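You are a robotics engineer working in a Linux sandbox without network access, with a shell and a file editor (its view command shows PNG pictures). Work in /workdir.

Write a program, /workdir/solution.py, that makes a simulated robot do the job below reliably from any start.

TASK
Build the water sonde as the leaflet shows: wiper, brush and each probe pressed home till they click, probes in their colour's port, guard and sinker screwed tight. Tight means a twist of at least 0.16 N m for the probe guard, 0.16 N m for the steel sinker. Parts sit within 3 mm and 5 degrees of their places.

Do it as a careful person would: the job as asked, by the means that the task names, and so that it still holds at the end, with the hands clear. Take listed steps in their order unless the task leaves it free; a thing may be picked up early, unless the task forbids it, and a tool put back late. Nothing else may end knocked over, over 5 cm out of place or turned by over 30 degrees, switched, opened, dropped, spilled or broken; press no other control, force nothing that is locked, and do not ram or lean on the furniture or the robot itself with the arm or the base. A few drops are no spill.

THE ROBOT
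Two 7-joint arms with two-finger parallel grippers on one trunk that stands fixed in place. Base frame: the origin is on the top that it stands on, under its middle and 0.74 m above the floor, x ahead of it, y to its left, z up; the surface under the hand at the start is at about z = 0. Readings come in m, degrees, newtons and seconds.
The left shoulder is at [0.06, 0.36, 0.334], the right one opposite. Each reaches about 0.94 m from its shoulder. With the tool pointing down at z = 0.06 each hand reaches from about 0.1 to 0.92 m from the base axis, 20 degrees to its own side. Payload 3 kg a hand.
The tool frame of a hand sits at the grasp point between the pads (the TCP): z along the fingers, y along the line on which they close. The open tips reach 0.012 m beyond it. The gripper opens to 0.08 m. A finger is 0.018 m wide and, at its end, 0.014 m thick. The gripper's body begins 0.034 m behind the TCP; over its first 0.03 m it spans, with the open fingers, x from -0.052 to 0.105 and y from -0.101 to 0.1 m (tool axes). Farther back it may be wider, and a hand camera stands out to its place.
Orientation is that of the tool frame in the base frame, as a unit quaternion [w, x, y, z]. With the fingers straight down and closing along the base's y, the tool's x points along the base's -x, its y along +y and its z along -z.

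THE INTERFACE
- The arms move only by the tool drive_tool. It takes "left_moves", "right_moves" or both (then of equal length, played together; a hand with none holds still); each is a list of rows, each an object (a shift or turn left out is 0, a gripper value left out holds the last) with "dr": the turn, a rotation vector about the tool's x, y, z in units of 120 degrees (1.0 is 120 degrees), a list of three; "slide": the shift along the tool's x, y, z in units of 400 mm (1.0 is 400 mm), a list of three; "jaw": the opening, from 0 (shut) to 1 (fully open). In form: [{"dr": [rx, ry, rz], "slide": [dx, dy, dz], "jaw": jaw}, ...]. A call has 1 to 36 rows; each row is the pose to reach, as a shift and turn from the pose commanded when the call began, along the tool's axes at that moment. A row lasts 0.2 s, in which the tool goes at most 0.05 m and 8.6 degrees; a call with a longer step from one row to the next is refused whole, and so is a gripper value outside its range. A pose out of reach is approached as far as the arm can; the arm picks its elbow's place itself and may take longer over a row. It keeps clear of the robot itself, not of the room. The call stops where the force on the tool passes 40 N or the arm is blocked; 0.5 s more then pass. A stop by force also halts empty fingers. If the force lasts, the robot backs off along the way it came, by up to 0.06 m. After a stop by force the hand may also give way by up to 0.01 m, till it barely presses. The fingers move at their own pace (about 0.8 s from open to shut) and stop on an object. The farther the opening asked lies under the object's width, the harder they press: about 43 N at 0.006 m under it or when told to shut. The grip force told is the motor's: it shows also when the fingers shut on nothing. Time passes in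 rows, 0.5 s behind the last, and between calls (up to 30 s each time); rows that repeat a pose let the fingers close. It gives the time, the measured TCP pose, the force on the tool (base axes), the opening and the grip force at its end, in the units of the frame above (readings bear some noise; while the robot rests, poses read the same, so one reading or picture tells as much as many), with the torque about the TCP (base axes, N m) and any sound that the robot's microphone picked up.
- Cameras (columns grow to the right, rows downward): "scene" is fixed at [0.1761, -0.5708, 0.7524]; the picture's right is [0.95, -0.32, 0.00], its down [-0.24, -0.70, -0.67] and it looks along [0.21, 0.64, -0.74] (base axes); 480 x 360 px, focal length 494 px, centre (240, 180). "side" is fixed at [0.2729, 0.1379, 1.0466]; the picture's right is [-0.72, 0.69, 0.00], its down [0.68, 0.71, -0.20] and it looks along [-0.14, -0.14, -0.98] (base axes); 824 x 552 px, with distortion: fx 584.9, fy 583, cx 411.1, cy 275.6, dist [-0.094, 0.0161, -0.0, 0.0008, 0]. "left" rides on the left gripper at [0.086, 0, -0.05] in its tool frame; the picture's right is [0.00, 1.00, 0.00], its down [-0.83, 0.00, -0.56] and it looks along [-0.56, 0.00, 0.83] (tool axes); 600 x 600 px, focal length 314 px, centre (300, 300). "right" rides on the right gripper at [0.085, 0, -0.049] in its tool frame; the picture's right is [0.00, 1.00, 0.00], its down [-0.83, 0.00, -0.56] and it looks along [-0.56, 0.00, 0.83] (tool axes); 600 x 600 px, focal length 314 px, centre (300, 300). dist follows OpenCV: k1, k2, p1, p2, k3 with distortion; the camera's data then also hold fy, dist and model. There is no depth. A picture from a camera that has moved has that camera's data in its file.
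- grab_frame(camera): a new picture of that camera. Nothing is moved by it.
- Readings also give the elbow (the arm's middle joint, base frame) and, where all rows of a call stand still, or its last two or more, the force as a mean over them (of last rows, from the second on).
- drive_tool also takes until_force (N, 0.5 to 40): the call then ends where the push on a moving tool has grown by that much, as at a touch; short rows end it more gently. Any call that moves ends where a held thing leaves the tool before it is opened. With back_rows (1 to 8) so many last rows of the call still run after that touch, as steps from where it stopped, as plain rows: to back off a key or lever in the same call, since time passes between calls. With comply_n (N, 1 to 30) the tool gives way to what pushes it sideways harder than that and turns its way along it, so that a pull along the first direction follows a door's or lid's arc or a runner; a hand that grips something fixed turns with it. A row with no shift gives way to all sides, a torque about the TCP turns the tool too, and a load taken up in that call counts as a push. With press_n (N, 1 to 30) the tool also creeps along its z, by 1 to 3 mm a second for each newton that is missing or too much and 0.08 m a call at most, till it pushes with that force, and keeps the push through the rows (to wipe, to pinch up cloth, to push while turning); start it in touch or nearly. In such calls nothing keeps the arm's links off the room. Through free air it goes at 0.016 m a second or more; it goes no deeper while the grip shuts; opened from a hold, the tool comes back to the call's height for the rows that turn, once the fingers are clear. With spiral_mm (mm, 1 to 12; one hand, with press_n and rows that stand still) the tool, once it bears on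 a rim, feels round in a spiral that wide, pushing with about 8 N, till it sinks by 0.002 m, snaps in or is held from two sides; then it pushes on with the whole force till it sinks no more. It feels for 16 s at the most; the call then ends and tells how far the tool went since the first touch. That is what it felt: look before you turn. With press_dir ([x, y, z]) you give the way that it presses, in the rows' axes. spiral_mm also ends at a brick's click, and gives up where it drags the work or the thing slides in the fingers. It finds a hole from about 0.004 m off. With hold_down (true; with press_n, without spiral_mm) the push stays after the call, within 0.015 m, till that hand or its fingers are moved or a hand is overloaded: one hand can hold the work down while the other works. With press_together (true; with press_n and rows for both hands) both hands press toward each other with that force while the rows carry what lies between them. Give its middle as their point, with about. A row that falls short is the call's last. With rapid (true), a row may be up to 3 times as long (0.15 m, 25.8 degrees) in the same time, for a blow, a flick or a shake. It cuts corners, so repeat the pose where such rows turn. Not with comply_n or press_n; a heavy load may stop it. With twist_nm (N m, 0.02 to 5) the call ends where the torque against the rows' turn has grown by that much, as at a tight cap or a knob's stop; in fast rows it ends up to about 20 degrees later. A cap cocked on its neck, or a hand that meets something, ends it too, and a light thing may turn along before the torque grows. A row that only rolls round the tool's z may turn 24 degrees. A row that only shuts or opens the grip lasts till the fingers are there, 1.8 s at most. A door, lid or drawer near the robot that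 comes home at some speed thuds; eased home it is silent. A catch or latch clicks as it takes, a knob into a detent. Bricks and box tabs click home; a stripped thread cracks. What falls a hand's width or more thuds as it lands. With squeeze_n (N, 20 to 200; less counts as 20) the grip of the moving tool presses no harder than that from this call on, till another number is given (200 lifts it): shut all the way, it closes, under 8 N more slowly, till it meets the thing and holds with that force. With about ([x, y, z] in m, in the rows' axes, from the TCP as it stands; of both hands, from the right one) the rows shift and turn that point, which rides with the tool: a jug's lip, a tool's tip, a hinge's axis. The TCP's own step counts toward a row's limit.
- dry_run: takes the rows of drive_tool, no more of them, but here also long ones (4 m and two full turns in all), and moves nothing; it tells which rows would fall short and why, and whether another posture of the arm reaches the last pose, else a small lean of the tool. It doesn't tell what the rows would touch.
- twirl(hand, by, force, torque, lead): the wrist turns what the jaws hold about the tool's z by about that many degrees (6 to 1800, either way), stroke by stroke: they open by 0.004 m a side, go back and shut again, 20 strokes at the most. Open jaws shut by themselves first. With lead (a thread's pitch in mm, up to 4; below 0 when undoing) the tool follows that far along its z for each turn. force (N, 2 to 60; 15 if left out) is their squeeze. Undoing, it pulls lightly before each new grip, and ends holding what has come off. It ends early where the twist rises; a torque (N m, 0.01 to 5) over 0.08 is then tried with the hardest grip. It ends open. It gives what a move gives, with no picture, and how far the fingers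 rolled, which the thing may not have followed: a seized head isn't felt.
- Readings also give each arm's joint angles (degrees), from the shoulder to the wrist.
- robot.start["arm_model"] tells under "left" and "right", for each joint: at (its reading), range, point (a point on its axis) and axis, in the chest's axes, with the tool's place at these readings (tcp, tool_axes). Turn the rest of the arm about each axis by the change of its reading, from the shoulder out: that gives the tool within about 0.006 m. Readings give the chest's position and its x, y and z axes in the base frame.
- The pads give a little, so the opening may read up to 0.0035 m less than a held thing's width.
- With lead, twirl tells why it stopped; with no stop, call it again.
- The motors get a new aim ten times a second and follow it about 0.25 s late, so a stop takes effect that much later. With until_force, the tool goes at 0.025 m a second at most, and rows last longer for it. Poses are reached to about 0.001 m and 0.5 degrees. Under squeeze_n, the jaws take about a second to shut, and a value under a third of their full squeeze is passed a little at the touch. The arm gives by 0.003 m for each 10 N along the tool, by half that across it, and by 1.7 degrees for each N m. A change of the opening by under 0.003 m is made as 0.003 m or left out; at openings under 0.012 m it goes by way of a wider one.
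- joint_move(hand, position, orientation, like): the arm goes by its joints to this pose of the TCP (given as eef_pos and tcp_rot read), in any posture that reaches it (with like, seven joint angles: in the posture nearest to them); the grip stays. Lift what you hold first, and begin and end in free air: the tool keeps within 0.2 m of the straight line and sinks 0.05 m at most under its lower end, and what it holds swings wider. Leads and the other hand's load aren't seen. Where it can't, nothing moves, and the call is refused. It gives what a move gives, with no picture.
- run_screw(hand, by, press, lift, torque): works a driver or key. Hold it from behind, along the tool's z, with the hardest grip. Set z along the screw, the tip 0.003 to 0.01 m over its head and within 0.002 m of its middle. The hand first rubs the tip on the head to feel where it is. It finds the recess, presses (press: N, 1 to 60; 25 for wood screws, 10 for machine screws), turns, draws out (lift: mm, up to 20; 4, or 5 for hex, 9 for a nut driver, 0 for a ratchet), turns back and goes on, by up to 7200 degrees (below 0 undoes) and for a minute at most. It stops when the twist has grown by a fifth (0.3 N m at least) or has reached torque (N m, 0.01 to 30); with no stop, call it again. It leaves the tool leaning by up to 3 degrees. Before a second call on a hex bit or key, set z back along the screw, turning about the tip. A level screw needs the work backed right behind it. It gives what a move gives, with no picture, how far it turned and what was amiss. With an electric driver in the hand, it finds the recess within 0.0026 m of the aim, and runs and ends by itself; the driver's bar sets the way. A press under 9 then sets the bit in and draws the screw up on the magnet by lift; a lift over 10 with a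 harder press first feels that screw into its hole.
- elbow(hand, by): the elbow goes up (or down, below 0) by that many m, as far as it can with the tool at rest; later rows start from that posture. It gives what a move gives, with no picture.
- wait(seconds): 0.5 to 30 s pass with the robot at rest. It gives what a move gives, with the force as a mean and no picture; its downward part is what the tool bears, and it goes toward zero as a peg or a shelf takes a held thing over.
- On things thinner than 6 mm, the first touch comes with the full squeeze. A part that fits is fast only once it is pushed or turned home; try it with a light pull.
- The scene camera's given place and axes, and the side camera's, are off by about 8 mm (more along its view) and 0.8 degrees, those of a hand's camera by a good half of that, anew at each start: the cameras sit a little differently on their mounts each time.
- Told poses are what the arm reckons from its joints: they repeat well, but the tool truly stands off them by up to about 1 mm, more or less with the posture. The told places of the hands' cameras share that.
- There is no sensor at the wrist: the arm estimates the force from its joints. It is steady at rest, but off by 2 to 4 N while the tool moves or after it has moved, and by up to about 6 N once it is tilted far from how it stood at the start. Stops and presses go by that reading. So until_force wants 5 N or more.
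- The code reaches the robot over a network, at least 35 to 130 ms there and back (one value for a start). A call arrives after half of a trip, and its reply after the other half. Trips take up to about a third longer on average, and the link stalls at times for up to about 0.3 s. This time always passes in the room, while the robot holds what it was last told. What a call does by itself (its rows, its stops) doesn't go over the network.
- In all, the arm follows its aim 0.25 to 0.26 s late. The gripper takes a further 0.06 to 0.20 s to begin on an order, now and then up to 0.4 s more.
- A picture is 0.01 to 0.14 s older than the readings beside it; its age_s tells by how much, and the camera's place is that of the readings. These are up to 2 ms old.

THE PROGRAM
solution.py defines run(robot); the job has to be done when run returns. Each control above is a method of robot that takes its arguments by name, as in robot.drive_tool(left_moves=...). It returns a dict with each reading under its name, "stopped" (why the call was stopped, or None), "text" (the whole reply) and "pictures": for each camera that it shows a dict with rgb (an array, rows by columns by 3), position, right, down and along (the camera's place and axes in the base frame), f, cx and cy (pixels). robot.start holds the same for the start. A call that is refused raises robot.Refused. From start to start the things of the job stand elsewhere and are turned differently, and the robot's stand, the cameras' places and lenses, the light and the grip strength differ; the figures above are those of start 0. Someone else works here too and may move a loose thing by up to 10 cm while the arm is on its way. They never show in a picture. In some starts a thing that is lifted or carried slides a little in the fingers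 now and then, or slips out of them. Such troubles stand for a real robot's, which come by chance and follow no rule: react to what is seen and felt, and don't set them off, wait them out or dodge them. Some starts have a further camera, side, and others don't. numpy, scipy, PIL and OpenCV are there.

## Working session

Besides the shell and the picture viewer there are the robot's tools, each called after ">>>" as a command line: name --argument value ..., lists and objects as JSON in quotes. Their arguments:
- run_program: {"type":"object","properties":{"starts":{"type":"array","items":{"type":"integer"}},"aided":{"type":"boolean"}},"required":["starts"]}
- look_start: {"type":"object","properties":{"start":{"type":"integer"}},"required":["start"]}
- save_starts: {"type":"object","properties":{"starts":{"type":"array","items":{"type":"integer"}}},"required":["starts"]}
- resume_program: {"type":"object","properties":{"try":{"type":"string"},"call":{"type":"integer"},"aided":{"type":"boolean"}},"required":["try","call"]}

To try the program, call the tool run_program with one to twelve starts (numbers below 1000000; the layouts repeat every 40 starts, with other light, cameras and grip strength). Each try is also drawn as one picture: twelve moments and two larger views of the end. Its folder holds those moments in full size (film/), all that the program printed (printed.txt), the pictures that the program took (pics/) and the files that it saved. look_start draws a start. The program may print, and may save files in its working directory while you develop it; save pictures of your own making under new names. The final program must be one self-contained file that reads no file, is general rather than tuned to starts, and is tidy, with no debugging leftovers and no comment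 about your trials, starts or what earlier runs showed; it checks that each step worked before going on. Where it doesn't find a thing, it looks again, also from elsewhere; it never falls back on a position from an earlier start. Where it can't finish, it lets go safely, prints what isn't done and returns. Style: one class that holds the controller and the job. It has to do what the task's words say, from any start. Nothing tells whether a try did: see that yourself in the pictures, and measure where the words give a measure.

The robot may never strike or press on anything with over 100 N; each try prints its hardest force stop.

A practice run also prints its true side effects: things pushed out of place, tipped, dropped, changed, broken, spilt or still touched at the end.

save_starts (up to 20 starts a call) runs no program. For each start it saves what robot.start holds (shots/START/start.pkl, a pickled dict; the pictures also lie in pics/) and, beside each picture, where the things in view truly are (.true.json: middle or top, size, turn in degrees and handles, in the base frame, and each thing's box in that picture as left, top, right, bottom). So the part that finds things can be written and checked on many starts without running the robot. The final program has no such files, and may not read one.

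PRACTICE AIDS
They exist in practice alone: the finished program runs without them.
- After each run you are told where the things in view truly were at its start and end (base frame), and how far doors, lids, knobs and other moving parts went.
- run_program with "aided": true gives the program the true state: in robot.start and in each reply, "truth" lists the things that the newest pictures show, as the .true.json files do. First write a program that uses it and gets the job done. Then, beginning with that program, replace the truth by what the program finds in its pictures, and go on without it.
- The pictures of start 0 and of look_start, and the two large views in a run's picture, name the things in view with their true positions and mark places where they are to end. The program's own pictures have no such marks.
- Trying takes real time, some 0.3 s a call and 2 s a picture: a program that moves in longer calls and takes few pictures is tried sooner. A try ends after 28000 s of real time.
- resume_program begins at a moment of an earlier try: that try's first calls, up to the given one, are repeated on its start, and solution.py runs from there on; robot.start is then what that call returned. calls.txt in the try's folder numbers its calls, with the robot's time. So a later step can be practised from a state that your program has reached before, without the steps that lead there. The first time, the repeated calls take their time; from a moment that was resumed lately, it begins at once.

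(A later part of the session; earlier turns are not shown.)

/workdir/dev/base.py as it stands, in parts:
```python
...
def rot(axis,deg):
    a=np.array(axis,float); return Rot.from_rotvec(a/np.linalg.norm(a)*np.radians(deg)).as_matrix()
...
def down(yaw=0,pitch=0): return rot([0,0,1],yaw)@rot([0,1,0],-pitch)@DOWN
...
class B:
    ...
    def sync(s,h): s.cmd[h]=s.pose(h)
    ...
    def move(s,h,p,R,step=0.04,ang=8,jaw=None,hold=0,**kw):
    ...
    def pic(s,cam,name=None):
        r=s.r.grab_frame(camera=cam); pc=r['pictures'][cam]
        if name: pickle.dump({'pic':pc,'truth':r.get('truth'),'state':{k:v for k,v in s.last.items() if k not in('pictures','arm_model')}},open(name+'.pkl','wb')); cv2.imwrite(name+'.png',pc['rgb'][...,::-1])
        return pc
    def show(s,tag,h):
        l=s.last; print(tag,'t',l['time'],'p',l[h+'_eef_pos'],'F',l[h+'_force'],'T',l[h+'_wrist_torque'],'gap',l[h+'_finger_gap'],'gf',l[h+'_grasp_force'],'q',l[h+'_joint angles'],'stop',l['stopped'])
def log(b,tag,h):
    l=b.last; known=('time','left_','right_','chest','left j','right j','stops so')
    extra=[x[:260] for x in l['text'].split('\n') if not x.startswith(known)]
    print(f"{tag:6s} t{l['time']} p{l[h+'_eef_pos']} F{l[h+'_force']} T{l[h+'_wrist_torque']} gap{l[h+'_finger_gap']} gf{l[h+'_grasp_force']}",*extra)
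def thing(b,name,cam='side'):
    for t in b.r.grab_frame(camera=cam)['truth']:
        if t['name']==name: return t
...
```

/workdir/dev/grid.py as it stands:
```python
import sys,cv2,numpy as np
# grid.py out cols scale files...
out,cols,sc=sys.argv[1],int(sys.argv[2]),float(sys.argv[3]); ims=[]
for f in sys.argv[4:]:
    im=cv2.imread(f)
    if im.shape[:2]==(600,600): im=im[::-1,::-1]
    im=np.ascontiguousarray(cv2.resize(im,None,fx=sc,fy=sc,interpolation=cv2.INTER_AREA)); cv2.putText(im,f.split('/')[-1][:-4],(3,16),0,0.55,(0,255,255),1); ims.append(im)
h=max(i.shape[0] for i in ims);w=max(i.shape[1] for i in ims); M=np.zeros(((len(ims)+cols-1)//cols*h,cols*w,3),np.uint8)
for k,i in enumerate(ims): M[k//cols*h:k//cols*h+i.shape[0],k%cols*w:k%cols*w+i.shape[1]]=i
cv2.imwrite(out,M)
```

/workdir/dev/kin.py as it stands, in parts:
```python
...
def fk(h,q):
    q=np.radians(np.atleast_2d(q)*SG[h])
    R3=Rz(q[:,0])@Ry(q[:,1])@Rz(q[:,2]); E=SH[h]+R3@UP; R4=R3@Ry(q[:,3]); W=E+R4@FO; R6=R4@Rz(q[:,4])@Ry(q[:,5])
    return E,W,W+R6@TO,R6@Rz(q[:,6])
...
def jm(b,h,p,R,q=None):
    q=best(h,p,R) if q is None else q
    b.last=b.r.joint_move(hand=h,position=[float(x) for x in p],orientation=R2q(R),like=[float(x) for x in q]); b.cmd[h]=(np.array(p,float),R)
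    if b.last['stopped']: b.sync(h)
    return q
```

```bash
cd /workdir; R=$(ls -d runs/*|tail -1); cut -c1-250 $R/printed.txt | head -42; python3 dev/grid.py /tmp/m.png 4 0.7 $R/[bg]_*.png; tail -4 $R/calls.txt
```

```text
at     t90.5 p[0.146, 0.2115, 0.0662] F[1.7, -0.4, 0.9] T[0.03, 0.17, 0.23] gap0.0319 gf0.1
lift   t93.2 p[0.1463, 0.2109, 0.2462] F[-1.2, 1.6, 0.1] T[-0.09, -0.14, -0.02] gap0.0139 gf42.9
over   t96.6 p[0.2812, -0.0267, 0.1639] F[-0.3, 1.1, -0.5] T[-0.18, 0.14, 0.19] gap0.0139 gf42.9
touch  t98.0 p[0.2813, -0.0264, 0.1576] F[0.0, -0.8, -0.7] T[0.07, -0.06, 0.15] gap0.0139 gf43.2 stopped in row 4 (right hand): the force on the tool changed by as much as was asked; the commanded pose now lies on the row's line, as far along as the 
press  t100.4 p[0.2816, -0.0259, 0.1493] F[-4.5, -7.1, 25.7] T[-0.2, 0.23, 0.27] gap0.0139 gf43.1 heard: snap
ease   t101.8 p[0.2814, -0.0263, 0.1493] F[0.9, 2.9, 1.6] T[-0.01, 0.05, 0.29] gap0.0139 gf42.7
open   t102.8 p[0.2814, -0.0263, 0.1493] F[-0.1, 0.0, 2.0] T[-0.11, 0.04, 0.15] gap0.0238 gf0.0
{'name': 'conductivity probe', 'centre': [0.281, -0.027, 0.13], 'size': [0.014, 0.014, 0.074], 'yaw': -95.0, 'tilt': 0, 'foot_top_z': [0.093, 0.167]}
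at     t109.7 p[0.1947, 0.2222, 0.0675] F[-0.7, 0.4, 0.4] T[-0.17, -0.15, 0.1] gap0.0319 gf0.1
lift   t112.7 p[0.1951, 0.2211, 0.2474] F[-0.6, -1.2, -1.5] T[0.01, 0.01, 0.1] gap0.0139 gf42.6
over   t115.9 p[0.281, 0.0275, 0.1648] F[0.9, 0.0, 0.8] T[0.06, 0.2, 0.18] gap0.0139 gf43.2
touch  t117.3 p[0.2812, 0.0277, 0.1594] F[0.2, -1.2, 2.7] T[0.06, -0.11, 0.35] gap0.0139 gf42.9 stopped in row 4 (right hand): the force on the tool changed by as much as was asked; the commanded pose now lies on the row's line, as far along as the t
press  t119.7 p[0.2814, 0.0287, 0.1539] F[-3.3, -4.4, 25.1] T[-0.11, 0.28, 0.19] gap0.0139 gf43.2
ease   t121.0 p[0.281, 0.0282, 0.154] F[0.3, 1.8, 2.0] T[0.24, 0.13, 0.26] gap0.0139 gf42.4
open   t122.0 p[0.2812, 0.0276, 0.1544] F[-0.4, 0.9, 0.4] T[0.05, 0.03, 0.09] gap0.0238 gf0.0
None
{'name': 'wiper brush', 'centre': [0.186, -0.161, 0.008], 'size': [0.068, 0.015, 0.015], 'yaw': 125.0, 'tilt': 0, 'foot_top_z': [0.0, 0.015]}
[  -9.1927  -12.2905   59.5356  154.9497 -160.2659  -32.9152   88.    ]
{'name': 'wiper brush', 'centre': [0.186, -0.161, 0.008], 'size': [0.068, 0.015, 0.015], 'yaw': 125.0, 'tilt': 0, 'foot_top_z': [0.0, 0.015]}
[ 132.3645   14.2787  -85.488   157.3892 -145.2692  -25.5673   70.    ]
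{'name': 'wiper brush', 'centre': [0.186, -0.161, 0.008], 'size': [0.068, 0.015, 0.015], 'yaw': 125.0, 'tilt': 0, 'foot_top_z': [0.0, 0.015]}
at     t136.3 p[0.1862, -0.1612, 0.0147] F[-0.9, 0.6, 2.3] T[-0.24, -0.02, 0.25] gap0.0319 gf0.1
shut   t137.5 p[0.1862, -0.1612, 0.0148] F[-0.8, 0.7, 2.2] T[-0.25, -0.02, 0.25] gap0.0139 gf43.2
over   t142.6 p[0.2195, -0.1099, 0.1231] F[-0.4, 0.7, 0.7] T[-0.01, 0.04, 0.26] gap0.0139 gf43.0
touch  t144.6 p[0.2197, -0.11, 0.105] F[-0.1, -0.2, 0.7] T[0.0, 0.06, 0.16] gap0.0139 gf43.0
press  t146.9 p[0.2198, -0.1091, 0.0675] F[-1.8, 2.2, 2.0] T[-0.19, -0.22, 0.31] gap0.0139 gf43.0
ease   t148.3 p[0.2198, -0.1091, 0.0677] F[-1.9, 2.2, 2.0] T[-0.19, -0.25, 0.31] gap0.0139 gf43.1
open   t149.5 p[0.2198, -0.1091, 0.0677] F[-1.8, 2.3, 2.1] T[-0.2, -0.22, 0.31] gap0.0238 gf0.0
None
[-10.6749 -20.507   15.146  167.4652  66.8655  56.7079  40.    ]
shut   t159.4 p[0.3216, -0.1224, 0.0699] F[-0.6, 1.1, 0.0] T[-0.16, 0.07, 0.3] gap0.0 gf33.2 right hand out of reach, approached as far as the arm can: row 4 (row 4: joint 6, 7 at its end (1 is at the shoulder); short by 0.005 m and 4.0 degrees)
set    t164.4 p[0.3176, -0.114, 0.0952] F[-0.2, 0.6, 1.8] T[-0.06, -0.01, 0.11] gap0.0 gf33.4
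Traceback (most recent call last):
  File "solution.py", line 135, in run
    p3=b.cmd[h][0]; b.move(h,p3,R2,jaw=0.7); b.move(h,p3-0.04*R2[:,2]+[0,0,0.02],R2); c=np.array(thing(b,'probe guard')['centre'])
                                                                                                 ~~~~~~~~~~~~~~~~~~~~~~^^^^^^^^^^
TypeError: 'NoneType' object is not subscriptable
131 164.4 s drive_tool
132 165.7 s drive_tool
133 167.2 s drive_tool
134 167.3 s grab_frame
```

View /tmp/m.png

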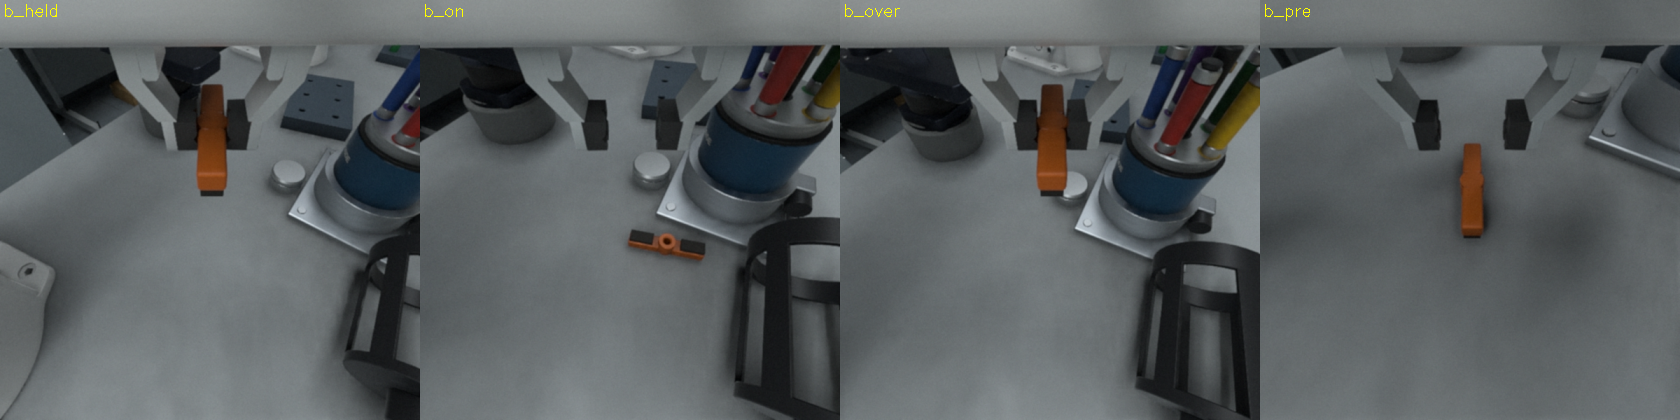

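```bash
cd /workdir; sed -n '97,134p' runs/009_start0/calls.txt | tr '\n' ';'; ls runs/009_start0/film
```

```text
97 121.0 s drive_tool;98 122.0 s drive_tool;99 123.0 s drive_tool;100 123.1 s grab_frame;101 124.6 s drive_tool;102 124.7 s grab_frame;103 128.5 s joint_move;104 128.5 s grab_frame;105 133.4 s joint_move;106 134.5 s drive_tool;107 134.6 s grab_frame;108 134.7 s grab_frame;109 136.3 s drive_tool;110 137.5 s drive_tool;111 140.1 s drive_tool;112 140.2 s grab_frame;113 141.5 s drive_tool;114 141.6 s grab_frame;115 142.6 s drive_tool;116 144.6 s drive_tool;117 146.9 s drive_tool;118 148.3 s drive_tool;119 149.5 s drive_tool;120 150.5 s drive_tool;121 150.6 s grab_frame;122 150.7 s grab_frame;123 151.7 s drive_tool;124 154.2 s joint_move;125 156.6 s drive_tool;126 158.0 s drive_tool;127 159.4 s drive_tool;128 160.2 s drive_tool;129 161.7 s drive_tool;130 162.7 s drive_tool;131 164.4 s drive_tool;132 165.7 s drive_tool;133 167.2 s drive_tool;134 167.3 s grab_frame;00_84s.png
01_89s.png
02_95s.png
03_100s.png
04_106s.png
05_113s.png
06_128s.png
07_136s.png
08_145s.png
09_154s.png
10_163s.png
11_167s.png
```

View /workdir/runs/009_start0/film.png

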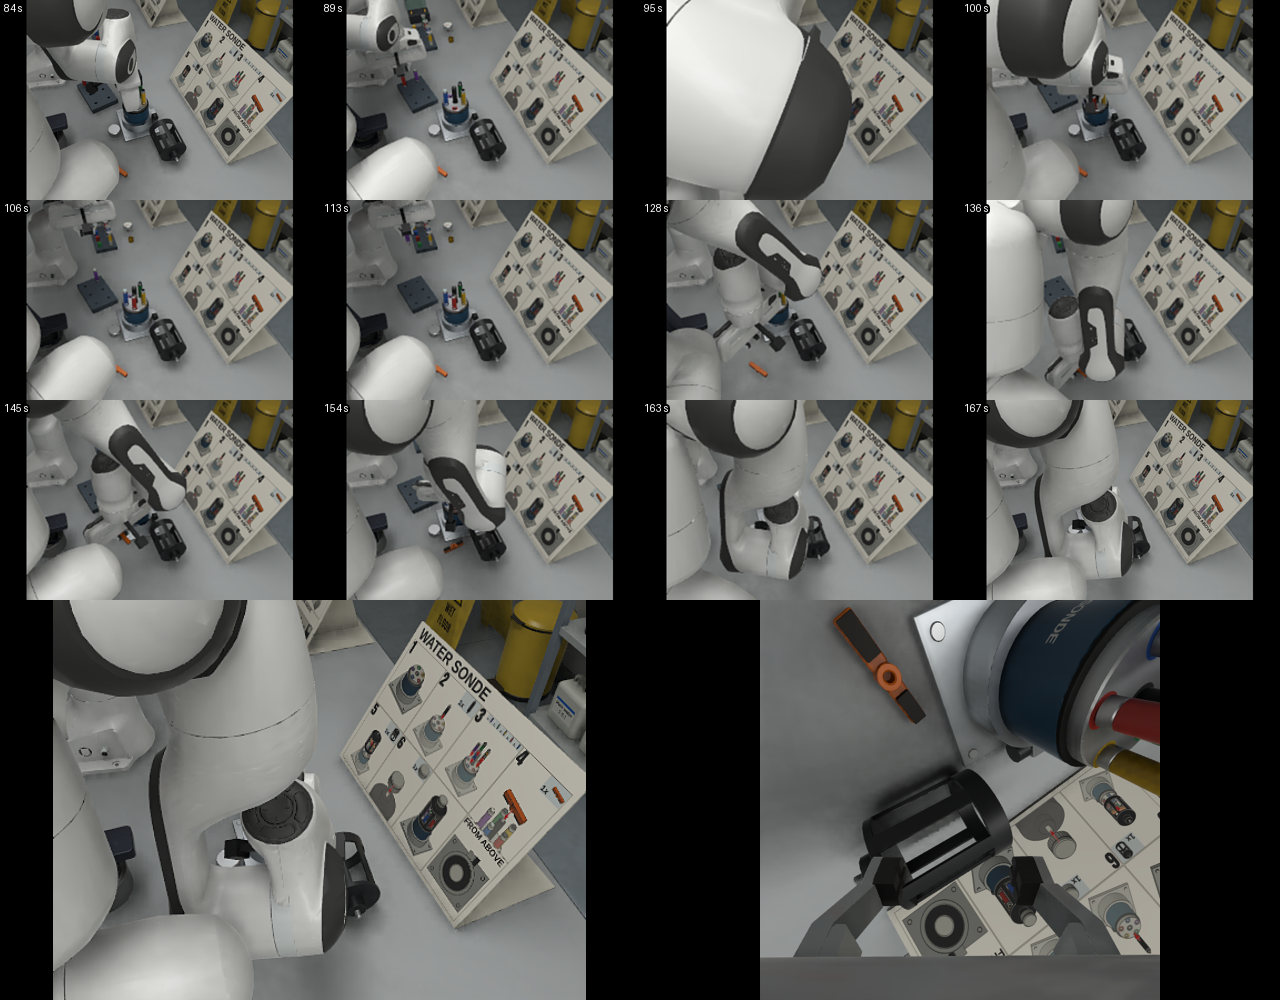

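```bash
cd /workdir; cat > dev/ex6.py <<'E'
def park(b,h):
    q=np.array([60,0,-100,100,0,80,0.]); E,W,p,R=fk(h,q); jm(b,h,p[0],R[0],q); b.show('park',h)
def run(robot):
    b=B(robot); np.set_printoptions(precision=4,suppress=True,linewidth=200); h='right'
    S=np.array([0.2904,0.0002,0.105])
    def push(g,R,name):
        b.move(h,g+[0,0,0.003],R,hold=1); log(b,'over',h)
        b.move(h,g-[0,0,0.015],R,step=0.003,until_force=7); log(b,'touch',h)
        b.move(h,b.cmd[h][0],R,hold=8,press_n=30); log(b,'press',h)
        for k in range(4):
            if b.last.get('heard'): break
            b.move(h,b.cmd[h][0]-[0,0,0.001],b.cmd[h][1],hold=1); log(b,'more',h)
        b.sync(h); b.move(h,b.cmd[h][0],b.cmd[h][1],hold=3,press_n=2); log(b,'ease',h)
        p1,R1=b.cmd[h]
        b.move(h,p1,R1,jaw=0.3); log(b,'open',h); b.sync(h); b.move(h,p1+[0,0,0.06],R1); print(thing(b,name,h))
    for name,c,ang,yaw in [('nitrate probe',[0.195,0.222],108,108)]:
        zg=0.066; R=down(90); p=np.array([c[0],c[1],zg])
        b.move(h,p+[0,0,0.18],R,step=0.05); b.move(h,p+[0,0,0.04],R,jaw=0.4); b.move(h,p,R,step=0.02); log(b,'at',h)
        b.move(h,p,R,jaw=0); b.move(h,p+[0,0,0.18],R); log(b,'lift',h)
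        port=S+0.029*np.array([np.cos(np.radians(ang)),np.sin(np.radians(ang)),0])
        R=down(yaw); g=port+[0,0,zg-0.01]
        b.move(h,[g[0],g[1],zg+0.18],R); push(g,R,name)
    b.move(h,[0.35,-0.25,0.3],down(90))
    ax=np.array([np.sin(np.radians(2.2)),-np.cos(np.radians(2.2)),0]); o=np.array([0.354,-0.145,0.0425])-0.0655*ax
    t=np.radians(45); z=-ax*np.sin(t)-np.array([0,0,1])*np.cos(t); x=-ax*np.cos(t)+np.array([0,0,1])*np.sin(t); R=np.stack([x,np.cross(z,x),z],1)
    p=o+0.118*ax
    print(jm(b,h,p-0.06*z+[0,0,0.1],R)); b.move(h,p-0.06*z,R,jaw=0.65)
    b.move(h,p,R,step=0.02); b.move(h,p,R,jaw=0); log(b,'shut',h)
    b.move(h,p+[0,0,0.15],R)
    R2=rot(np.cross(ax,[0,0,1]),90)@R; p2=np.array([0.42,-0.3,0.118])
    b.move(h,p2+[0,0,0.1],R2)
    b.move(h,p2+[0,0,0.003],R2); b.move(h,p2-[0,0,0.01],R2,step=0.003,until_force=6); log(b,'set',h)
    p3=b.cmd[h][0]; b.move(h,p3,R2,jaw=0.7); b.move(h,p3-0.04*R2[:,2]+[0,0,0.02],R2); b.move(h,p3+[0,0.03,0.22],R2)
    park(b,h); h='left'; S=np.array([0.2893,-0.0008,0.105])
    jm(b,h,[0.25,-0.1,0.3],down(-55))
    for k in range(3):
        t=thing(b,'wiper brush',h) or t; c=np.array(t['centre']); R=down(t['yaw']-180); p=np.array([c[0],c[1],0.0145]); print(t)
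        b.move(h,p+[0,0,(0.2,0.1,0.04)[k]],R,jaw=0.4); log(b,'hov',h)
    b.pic(h,'b_pre'); b.move(h,p,R,step=0.01); log(b,'at',h); b.move(h,p,R,jaw=0); log(b,'shut',h)
    b.move(h,p+[0,0,0.22],R); b.pic(h,'b_held'); R=down(-90); g=np.array([S[0],S[1],0.177+0.0145]); b.move(h,g+[0,0,0.04],R); b.pic(h,'b_over'); push(g,R,'wiper brush'); b.pic(h,'b_on')
    R=down(-60); b.move(h,[0.42,-0.3,0.25],R,jaw=0.7); c=thing(b,'probe guard',h)['centre']
    p=np.array([c[0],c[1],0.115]); b.move(h,p+[0,0,0.06],R); b.pic(h,'g_up'); b.move(h,p,R,step=0.02); b.move(h,p,R,jaw=0); log(b,'shut',h)
    b.move(h,p+[0,0,0.21],R); b.pic(h,'g_held'); g=np.array([S[0],S[1],0.105+0.115]); b.move(h,g+[0,0,0.1],R,hold=1); b.pic(h,'g_over'); print(thing(b,'probe guard',h))
    b.move(h,g+[0,0,0.004],R,step=0.01,until_force=7);  log(b,'down',h); b.move(h,g-[0,0,0.03],R,step=0.003,until_force=7); log(b,'touch',h); b.pic(h,'g_on'); print(thing(b,'probe guard',h))
    for k in range(2):
        b.last=robot.twirl(hand=h,by=180,force=20,torque=0.22,lead=2); log(b,'twirl',h); print(thing(b,'probe guard',h),b.last[h+'_joint angles'])
E
cat dev/base.py dev/kin.py dev/ex6.py > solution.py
```

```text
(no output)
```

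>>> resume_program --try "runs/007_start0" --call 74 --aided true

```text
start 0: the program ran to its end; ended at 204 s after 67 calls; force stops 0; side effects: sn guard is still touched; picture: runs/010_start0/film.png
truly, at the start (base frame, m): wiper motor middle [0.17, 0.113, 0.052], turned -76.0 degrees; acidity probe middle [0.206, 0.174, 0.047], turned -76.0 degrees; conductivity probe middle [0.146, 0.211, 0.047], turned -76.0 degrees; oxygen probe middle [0.218, 0.125, 0.047], turned -76.0 degrees; turbidity probe middle [0.158, 0.162, 0.047], turned -76.0 degrees; nitrate probe middle [0.195, 0.222, 0.047], turned -76.0 degrees; wiper brush middle [0.186, -0.161, 0.008], turned 125.0 degrees; probe guard middle [0.354, -0.145, 0.043], turned -6.0 degrees; steel sinker middle [0.207, -0.021, 0.011], turned 79.0 degrees; leaflet middle [0.585, -0.033, 0.133], turned -85.0 degrees; bleed knob middle [0.39, 0.46, 0.01], turned -90.0 degrees; vacuum gauge middle [0.4, 0.55, 0.017], turned -90.0 degrees; cartridge block middle [0.27, 0.51, 0.009], turned -90.0 degrees
truly, at the end (base frame, m): wiper motor middle [0.29, -0.001, 0.135], turned -46.0 degrees; acidity probe middle [0.262, 0.0, 0.13], turned -50.0 degrees; conductivity probe middle [0.146, 0.21, 0.047], turned -76.0 degrees; turbidity probe middle [0.314, 0.017, 0.13], turned -11.0 degrees; nitrate probe middle [0.281, 0.028, 0.13], turned -61.0 degrees; wiper brush middle [0.29, -0.001, 0.176], turned 90.0 degrees; probe guard middle [0.29, 0.0, 0.164], turned 134.0 degrees; steel sinker middle [0.207, -0.021, 0.011], turned 79.0 degrees; probe block middle [0.182, 0.168, 0.011], turned -76.0 degrees; leaflet middle [0.585, -0.033, 0.133], turned -85.0 degrees
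0.015], 'yaw': 125.0, 'tilt': 0, 'foot_top_z': [0.0, 0.015]}
hov    t137.9 p[0.1861, -0.1605, 0.0542] F[0.0, -1.0, -0.4] T[0.2, 0.06, 0.09] gap0.0322 gf0.1
at     t139.4 p[0.1857, -0.1611, 0.0145] F[-1.1, -0.5, 0.8] T[0.06, -0.13, 0.0] gap0.0322 gf0.1
shut   t140.6 p[0.1857, -0.1609, 0.0145] F[-1.0, -0.4, 1.0] T[0.04, -0.13, 0.0] gap0.0139 gf43.0
over   t145.3 p[0.289, -0.0003, 0.1948] F[-0.8, 0.0, 0.6] T[0.18, -0.02, 0.07] gap0.0139 gf42.9
touch  t147.2 p[0.2896, -0.0006, 0.1837] F[-0.2, -0.2, 2.4] T[0.19, 0.05, 0.03] gap0.0139 gf42.5 stopped in row 7 (left hand): the force on the tool changed by as much as was asked; the commanded pose now lies on the row's line, as far along as the tool got
press  t149.6 p[0.2904, -0.0034, 0.182] F[-2.6, 2.5, 29.5] T[0.08, 0.12, 0.09] gap0.0139 gf42.9 heard: snap
ease   t151.0 p[0.2897, -0.0012, 0.1821] F[-0.3, -1.6, 3.0] T[-0.12, -0.06, 0.01] gap0.0139 gf42.8
open   t152.0 p[0.2887, -0.001, 0.1808] F[-0.4, 0.3, 0.5] T[0.04, -0.03, 0.01] gap0.0238 gf0.0
{'name': 'wiper brush', 'centre': [0.29, -0.001, 0.176], 'size': [0.068, 0.015, 0.015], 'yaw': 90.0, 'tilt': 1, 'foot_top_z': [0.168, 0.184]}
shut   t159.3 p[0.4226, -0.2989, 0.1139] F[0.1, 0.5, -0.4] T[0.03, 0.12, 0.08] gap0.0319 gf43.2
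{'name': 'probe guard', 'centre': [0.29, -0.001, 0.272], 'size': [0.085, 0.085, 0.131], 'yaw': 93.0, 'tilt': 0, 'foot_top_z': [0.206, 0.337]}
down   t168.3 p[0.2902, -0.0009, 0.2237] F[-1.4, 0.1, -0.3] T[0.05, 0.03, 0.08] gap0.0319 gf43.3
touch  t170.0 p[0.29, -0.0002, 0.2132] F[-0.9, 0.6, 1.5] T[0.1, 0.11, 0.07] gap0.0319 gf43.0 stopped in row 5 (left hand): the force on the tool changed by as much as was asked; the commanded pose now lies on the row's line, as far along as the tool got
{'name': 'probe guard', 'centre': [0.29, 0.0, 0.165], 'size': [0.085, 0.085, 0.131], 'yaw': 92.0, 'tilt': 0, 'foot_top_z': [0.1, 0.231]}
twirl  t178.3 p[0.2898, -0.0001, 0.2125] F[-1.3, -0.3, 0.0] T[0.07, 0.09, 0.06] gap0.049 gf0.0 fingers rolled: 180.0 strokes: 2
{'name': 'probe guard', 'centre': [0.29, 0.0, 0.164], 'size': [0.085, 0.085, 0.131], 'yaw': -88.0, 'tilt': 0, 'foot_top_z': [0.099, 0.23]} [65.0, -9.7, -7.6, 149.4, -2.2, 40.3, -180.9]
twirl  t203.5 p[0.2898, -0.0004, 0.2123] F[0.0, -0.4, 0.5] T[0.06, 0.04, 0.02] gap0.0493 gf0.2 fingers rolled: 180.0 strokes: 3
{'name': 'probe guard', 'centre': [0.29, 0.0, 0.164], 'size': [0.085, 0.085, 0.131], 'yaw': 134.0, 'tilt': 0, 'foot_top_z': [0.098, 0.229]} [60.3, -9.6, -2.8, 149.4, -1.7, 40.3, -181.4]
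```

```bash
cd /workdir; R=$(ls -d runs/*|tail -1); cut -c1-330 $R/printed.txt | sed 's/stopped in row.*as much as was asked.*/[force]/' | head -50; python3 dev/grid.py /tmp/m.png 4 0.7 $R/[bg]_*.png; tail -7 $R/calls.txt
```

```text
at     t90.5 p[0.1951, 0.2225, 0.066] F[2.0, 0.2, 1.4] T[0.01, 0.29, 0.27] gap0.0319 gf0.0
lift   t93.2 p[0.1955, 0.2226, 0.2458] F[-0.9, 2.2, 0.2] T[-0.11, -0.07, 0.0] gap0.0139 gf43.0
over   t96.5 p[0.2809, 0.0285, 0.164] F[-0.4, 0.6, -0.8] T[-0.1, 0.21, 0.13] gap0.0136 gf42.6
touch  t97.9 p[0.2807, 0.0291, 0.1585] F[-0.2, -0.1, 1.9] T[0.01, -0.1, 0.21] gap0.0136 gf42.6 [force]
press  t100.2 p[0.2813, 0.0292, 0.1487] F[-4.8, -7.9, 31.6] T[-0.17, 0.17, 0.25] gap0.0136 gf43.2 heard: snap
ease   t101.6 p[0.2808, 0.0289, 0.1487] F[1.6, 2.4, 4.8] T[0.0, 0.04, 0.31] gap0.0136 gf43.3
open   t102.6 p[0.2806, 0.0291, 0.1478] F[-0.3, 0.0, 1.9] T[-0.04, -0.05, 0.1] gap0.0238 gf0.0
{'name': 'nitrate probe', 'centre': [0.281, 0.028, 0.13], 'size': [0.014, 0.014, 0.074], 'yaw': -61.0, 'tilt': 2, 'foot_top_z': [0.093, 0.167]}
[-10.6749 -20.507   15.146  167.4652  66.8655  56.7079  40.    ]
shut   t113.0 p[0.3555, -0.1972, 0.0428] F[-1.4, 1.3, 0.5] T[-0.16, -0.12, 0.29] gap0.0313 gf42.7
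set    t120.5 p[0.421, -0.2993, 0.118] F[0.4, 0.1, 1.8] T[-0.06, -0.1, 0.04] gap0.0313 gf42.5 [force]
park t 130.5 p [0.491, -0.7223, 0.4575] F [-0.4, 1.5, -0.5] T [0.0, 0.06, 0.27] gap 0.0563 gf 0.0 q [52.1, -0.1, -92.1, 100.0, -0.1, 80.0, 0.0] stop None
{'name': 'wiper brush', 'centre': [0.186, -0.161, 0.008], 'size': [0.068, 0.015, 0.015], 'yaw': 125.0, 'tilt': 0, 'foot_top_z': [0.0, 0.015]}
hov    t135.4 p[0.186, -0.1609, 0.2138] F[-0.4, -0.3, 0.8] T[0.16, 0.06, -0.02] gap0.0322 gf0.0
{'name': 'wiper brush', 'centre': [0.186, -0.161, 0.008], 'size': [0.068, 0.015, 0.015], 'yaw': 125.0, 'tilt': 0, 'foot_top_z': [0.0, 0.015]}
hov    t136.9 p[0.1857, -0.1611, 0.1146] F[-0.2, 0.4, -0.1] T[0.01, 0.03, -0.02] gap0.0322 gf0.1
{'name': 'wiper brush', 'centre': [0.186, -0.161, 0.008], 'size': [0.068, 0.015, 0.015], 'yaw': 125.0, 'tilt': 0, 'foot_top_z': [0.0, 0.015]}
hov    t137.9 p[0.1861, -0.1605, 0.0542] F[0.0, -1.0, -0.4] T[0.2, 0.06, 0.09] gap0.0322 gf0.1
at     t139.4 p[0.1857, -0.1611, 0.0145] F[-1.1, -0.5, 0.8] T[0.06, -0.13, 0.0] gap0.0322 gf0.1
shut   t140.6 p[0.1857, -0.1609, 0.0145] F[-1.0, -0.4, 1.0] T[0.04, -0.13, 0.0] gap0.0139 gf43.0
over   t145.3 p[0.289, -0.0003, 0.1948] F[-0.8, 0.0, 0.6] T[0.18, -0.02, 0.07] gap0.0139 gf42.9
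touch  t147.2 p[0.2896, -0.0006, 0.1837] F[-0.2, -0.2, 2.4] T[0.19, 0.05, 0.03] gap0.0139 gf42.5 [force]
press  t149.6 p[0.2904, -0.0034, 0.182] F[-2.6, 2.5, 29.5] T[0.08, 0.12, 0.09] gap0.0139 gf42.9 heard: snap
ease   t151.0 p[0.2897, -0.0012, 0.1821] F[-0.3, -1.6, 3.0] T[-0.12, -0.06, 0.01] gap0.0139 gf42.8
open   t152.0 p[0.2887, -0.001, 0.1808] F[-0.4, 0.3, 0.5] T[0.04, -0.03, 0.01] gap0.0238 gf0.0
{'name': 'wiper brush', 'centre': [0.29, -0.001, 0.176], 'size': [0.068, 0.015, 0.015], 'yaw': 90.0, 'tilt': 1, 'foot_top_z': [0.168, 0.184]}
shut   t159.3 p[0.4226, -0.2989, 0.1139] F[0.1, 0.5, -0.4] T[0.03, 0.12, 0.08] gap0.0319 gf43.2
{'name': 'probe guard', 'centre': [0.29, -0.001, 0.272], 'size': [0.085, 0.085, 0.131], 'yaw': 93.0, 'tilt': 0, 'foot_top_z': [0.206, 0.337]}
down   t168.3 p[0.2902, -0.0009, 0.2237] F[-1.4, 0.1, -0.3] T[0.05, 0.03, 0.08] gap0.0319 gf43.3
touch  t170.0 p[0.29, -0.0002, 0.2132] F[-0.9, 0.6, 1.5] T[0.1, 0.11, 0.07] gap0.0319 gf43.0 [force]
{'name': 'probe guard', 'centre': [0.29, 0.0, 0.165], 'size': [0.085, 0.085, 0.131], 'yaw': 92.0, 'tilt': 0, 'foot_top_z': [0.1, 0.231]}
twirl  t178.3 p[0.2898, -0.0001, 0.2125] F[-1.3, -0.3, 0.0] T[0.07, 0.09, 0.06] gap0.049 gf0.0 fingers rolled: 180.0 strokes: 2
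{'name': 'probe guard', 'centre': [0.29, 0.0, 0.164], 'size': [0.085, 0.085, 0.131], 'yaw': -88.0, 'tilt': 0, 'foot_top_z': [0.099, 0.23]} [65.0, -9.7, -7.6, 149.4, -2.2, 40.3, -180.9]
twirl  t203.5 p[0.2898, -0.0004, 0.2123] F[0.0, -0.4, 0.5] T[0.06, 0.04, 0.02] gap0.0493 gf0.2 fingers rolled: 180.0 strokes: 3
{'name': 'probe guard', 'centre': [0.29, 0.0, 0.164], 'size': [0.085, 0.085, 0.131], 'yaw': 134.0, 'tilt': 0, 'foot_top_z': [0.098, 0.229]} [60.3, -9.6, -2.8, 149.4, -1.7, 40.3, -181.4]
135 170.0 s drive_tool
136 170.1 s grab_frame
137 170.2 s grab_frame
138 178.3 s twirl
139 178.3 s grab_frame
140 203.5 s twirl
141 203.6 s grab_frame
```

View /tmp/m.png

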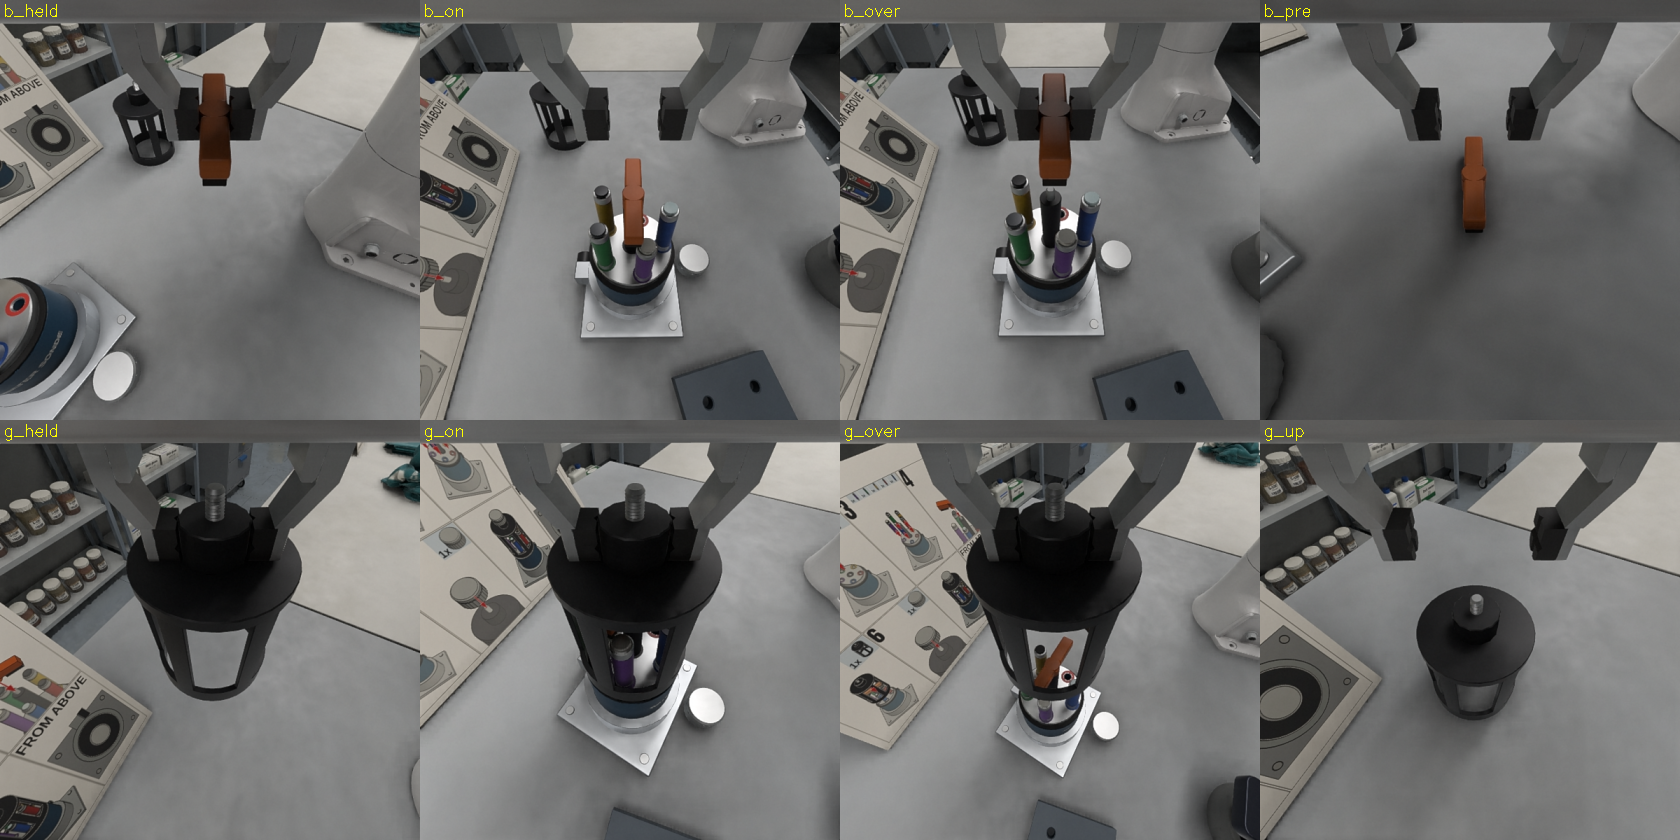

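```bash
cd /workdir; cat > dev/ex7.py <<'E'
def run(robot):
    b=B(robot); np.set_printoptions(precision=4,suppress=True,linewidth=200); h='left'
    S=np.array([0.2898,-0.0003,0.105])
    def tw(name,**k):
        b.last=robot.twirl(hand=h,**k); log(b,'twirl',h); t=thing(b,name,h); print(t and (t['centre'],t['yaw'],t['tilt']),b.last[h+'_joint angles']); b.sync(h)
    def probe(name,n):
        p,R=b.cmd[h]; b.move(h,p,R,jaw=0,squeeze_n=200); log(b,'shut',h)
        for k in range(1,n+1):
            b.move(h,p,R@rot([0,0,1],k*1.0),hold=1); print(k,b.last[h+'_wrist_torque'][2],b.last[h+'_joint angles'][6],b.last.get('heard'),end=' | ')
            if abs(b.last[h+'_wrist_torque'][2])>0.7: break
        t=thing(b,name,h); print(t and (t['centre'],t['yaw'],t['tilt']))
    for k in range(3):
        tw('probe guard',by=900,force=20,torque=0.25,lead=2)
        if b.last['fingers rolled']<890: break
    probe('probe guard',6)
    p,R=b.cmd[h]; b.move(h,p,R,jaw=0.8); b.move(h,p+[0,0,0.07],R); b.pic(h,'s_top')
    R=down(0,25); c=np.array([0.207,-0.021,0.016]); jm(b,h,[0.17,-0.02,0.3],down(0,10)); b.move(h,c-0.1*R[:,2],R); log(b,'hov',h); b.pic(h,'s_pre'); c[:2]=thing(b,'steel sinker',h)['centre'][:2]; print(c)
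    b.move(h,c-0.03*R[:,2],R); b.move(h,c,R,step=0.01,until_force=8); log(b,'at',h); b.move(h,c,R,jaw=0); log(b,'shut',h)
    b.move(h,c-0.05*R[:,2],R); b.move(h,[0.2,-0.02,0.29],R); log(b,'up',h); b.pic(h,'s_held'); g=np.array([S[0],S[1],0.016+0.225]); b.move(h,g+[0,0,0.03],R); b.pic(h,'s_over')
    b.move(h,g-[0,0,0.02],R,step=0.003,until_force=6); log(b,'touch',h); print(thing(b,'steel sinker',h))
    p,R=b.cmd[h]; b.move(h,p,R,jaw=0.8); print(thing(b,'steel sinker',h)); b.move(h,p+[0,0,0.01],down(0)); b.move(h,p,down(0)); b.pic(h,'s_on')
E
cat dev/base.py dev/kin.py dev/ex7.py > solution.py
```

```text
(no output)
```

>>> resume_program --try "runs/010_start0" --call 135 --aided true

```text
start 0: the program ran to its end; ended at 298 s after 34 calls; force stops 0; side effects: none; picture: runs/011_start0/film.png
truly, at the start (base frame, m): wiper motor middle [0.17, 0.113, 0.052], turned -76.0 degrees; acidity probe middle [0.206, 0.174, 0.047], turned -76.0 degrees; conductivity probe middle [0.146, 0.211, 0.047], turned -76.0 degrees; oxygen probe middle [0.218, 0.125, 0.047], turned -76.0 degrees; turbidity probe middle [0.158, 0.162, 0.047], turned -76.0 degrees; nitrate probe middle [0.195, 0.222, 0.047], turned -76.0 degrees; wiper brush middle [0.186, -0.161, 0.008], turned 125.0 degrees; probe guard middle [0.354, -0.145, 0.043], turned -6.0 degrees; steel sinker middle [0.207, -0.021, 0.011], turned 79.0 degrees; leaflet middle [0.585, -0.033, 0.133], turned -85.0 degrees; bleed knob middle [0.39, 0.46, 0.01], turned -90.0 degrees; vacuum gauge middle [0.4, 0.55, 0.017], turned -90.0 degrees; cartridge block middle [0.27, 0.51, 0.009], turned -90.0 degrees
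truly, at the end (base frame, m): acidity probe middle [0.262, 0.0, 0.13], turned -50.0 degrees; conductivity probe middle [0.146, 0.21, 0.047], turned -76.0 degrees; turbidity probe middle [0.314, 0.017, 0.13], turned -11.0 degrees; nitrate probe middle [0.281, 0.028, 0.13], turned -61.0 degrees; probe guard middle [0.29, 0.0, 0.161], turned 93.0 degrees; steel sinker middle [0.29, 0.0, 0.229], turned 79.0 degrees; probe block middle [0.182, 0.168, 0.011], turned -76.0 degrees; leaflet middle [0.585, -0.033, 0.133], turned -85.0 degrees
twirl  t225.6 p[0.2898, -0.0001, 0.2102] F[-0.8, 0.2, -0.1] T[0.05, 0.04, 0.05] gap0.0493 gf0.0 fingers rolled: 900.0 strokes: 6
([0.29, 0.0, 0.162], 41.0, 0) [56.6, -9.5, 1.0, 149.6, -0.8, 39.7, -182.3]
twirl  t263.7 p[0.2896, -0.0002, 0.2091] F[-1.4, 0.1, -0.4] T[0.14, -0.03, 0.05] gap0.0484 gf0.1 fingers rolled: 322.0 strokes: 4 stopped: the twist at the wrist rose to the torque asked for
([0.29, 0.0, 0.161], 98.0, 0) [45.8, -9.6, 12.0, 149.8, 2.2, 39.2, -108.7]
shut   t265.4 p[0.2897, -0.0002, 0.2091] F[-1.5, 0.2, -0.4] T[0.15, -0.02, 0.02] gap0.031 gf43.2
1 0.32 -108.8 None | 2 0.33 -110.1 None | 3 0.32 -110.9 None | 4 0.27 -111.9 None | 5 0.33 -112.9 None | 6 0.28 -113.9 None | ([0.29, 0.0, 0.161], 93.0, 0)
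hov    t282.1 p[0.165, -0.0206, 0.1061] F[-1.4, -0.6, -0.3] T[0.12, -0.01, -0.06] gap0.0641 gf0.0
[ 0.207 -0.021  0.016]
at     t285.0 p[0.2072, -0.0212, 0.0158] F[-1.5, 0.7, -0.5] T[-0.04, -0.12, -0.02] gap0.0641 gf0.0
shut   t286.7 p[0.2072, -0.0211, 0.0159] F[-1.6, 1.7, 0.6] T[-0.1, -0.08, -0.03] gap0.0412 gf42.7
up     t289.5 p[0.1995, -0.0196, 0.2896] F[-1.9, 0.0, -3.0] T[-0.01, -0.01, -0.08] gap0.0412 gf43.4
touch  t294.3 p[0.2903, -0.0001, 0.2344] F[-3.5, -0.9, -2.9] T[0.24, 0.0, 0.06] gap0.0412 gf42.7 stopped in row 14 (left hand): the force on the tool changed by as much as was asked; the commanded pose now lies on the row's line, as far along as the tool got
{'name': 'steel sinker', 'centre': [0.29, 0.0, 0.229], 'size': [0.042, 0.042, 0.022], 'yaw': 79.0, 'tilt': 0, 'foot_top_z': [0.218, 0.24]}
{'name': 'steel sinker', 'centre': [0.29, 0.0, 0.229], 'size': [0.042, 0.042, 0.022], 'yaw': 79.0, 'tilt': 0, 'foot_top_z': [0.218, 0.24]}
```

```bash
cd /workdir; R=$(ls -d runs/*|tail -1); cut -c1-430 $R/printed.txt | sed 's/stopped in row.*as much as was asked.*/[force]/' | head -50; python3 dev/grid.py /tmp/m.png 5 0.6 $R/s_*.png; tail -4 $R/calls.txt
```

```text
twirl  t225.6 p[0.2898, -0.0001, 0.2102] F[-0.8, 0.2, -0.1] T[0.05, 0.04, 0.05] gap0.0493 gf0.0 fingers rolled: 900.0 strokes: 6
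([0.29, 0.0, 0.162], 41.0, 0) [56.6, -9.5, 1.0, 149.6, -0.8, 39.7, -182.3]
twirl  t263.7 p[0.2896, -0.0002, 0.2091] F[-1.4, 0.1, -0.4] T[0.14, -0.03, 0.05] gap0.0484 gf0.1 fingers rolled: 322.0 strokes: 4 stopped: the twist at the wrist rose to the torque asked for
([0.29, 0.0, 0.161], 98.0, 0) [45.8, -9.6, 12.0, 149.8, 2.2, 39.2, -108.7]
shut   t265.4 p[0.2897, -0.0002, 0.2091] F[-1.5, 0.2, -0.4] T[0.15, -0.02, 0.02] gap0.031 gf43.2
1 0.32 -108.8 None | 2 0.33 -110.1 None | 3 0.32 -110.9 None | 4 0.27 -111.9 None | 5 0.33 -112.9 None | 6 0.28 -113.9 None | ([0.29, 0.0, 0.161], 93.0, 0)
hov    t282.1 p[0.165, -0.0206, 0.1061] F[-1.4, -0.6, -0.3] T[0.12, -0.01, -0.06] gap0.0641 gf0.0
[ 0.207 -0.021  0.016]
at     t285.0 p[0.2072, -0.0212, 0.0158] F[-1.5, 0.7, -0.5] T[-0.04, -0.12, -0.02] gap0.0641 gf0.0
shut   t286.7 p[0.2072, -0.0211, 0.0159] F[-1.6, 1.7, 0.6] T[-0.1, -0.08, -0.03] gap0.0412 gf42.7
up     t289.5 p[0.1995, -0.0196, 0.2896] F[-1.9, 0.0, -3.0] T[-0.01, -0.01, -0.08] gap0.0412 gf43.4
touch  t294.3 p[0.2903, -0.0001, 0.2344] F[-3.5, -0.9, -2.9] T[0.24, 0.0, 0.06] gap0.0412 gf42.7 [force]
{'name': 'steel sinker', 'centre': [0.29, 0.0, 0.229], 'size': [0.042, 0.042, 0.022], 'yaw': 79.0, 'tilt': 0, 'foot_top_z': [0.218, 0.24]}
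{'name': 'steel sinker', 'centre': [0.29, 0.0, 0.229], 'size': [0.042, 0.042, 0.022], 'yaw': 79.0, 'tilt': 0, 'foot_top_z': [0.218, 0.24]}
166 295.4 s grab_frame
167 296.8 s drive_tool
168 297.6 s drive_tool
169 297.7 s grab_frame
```

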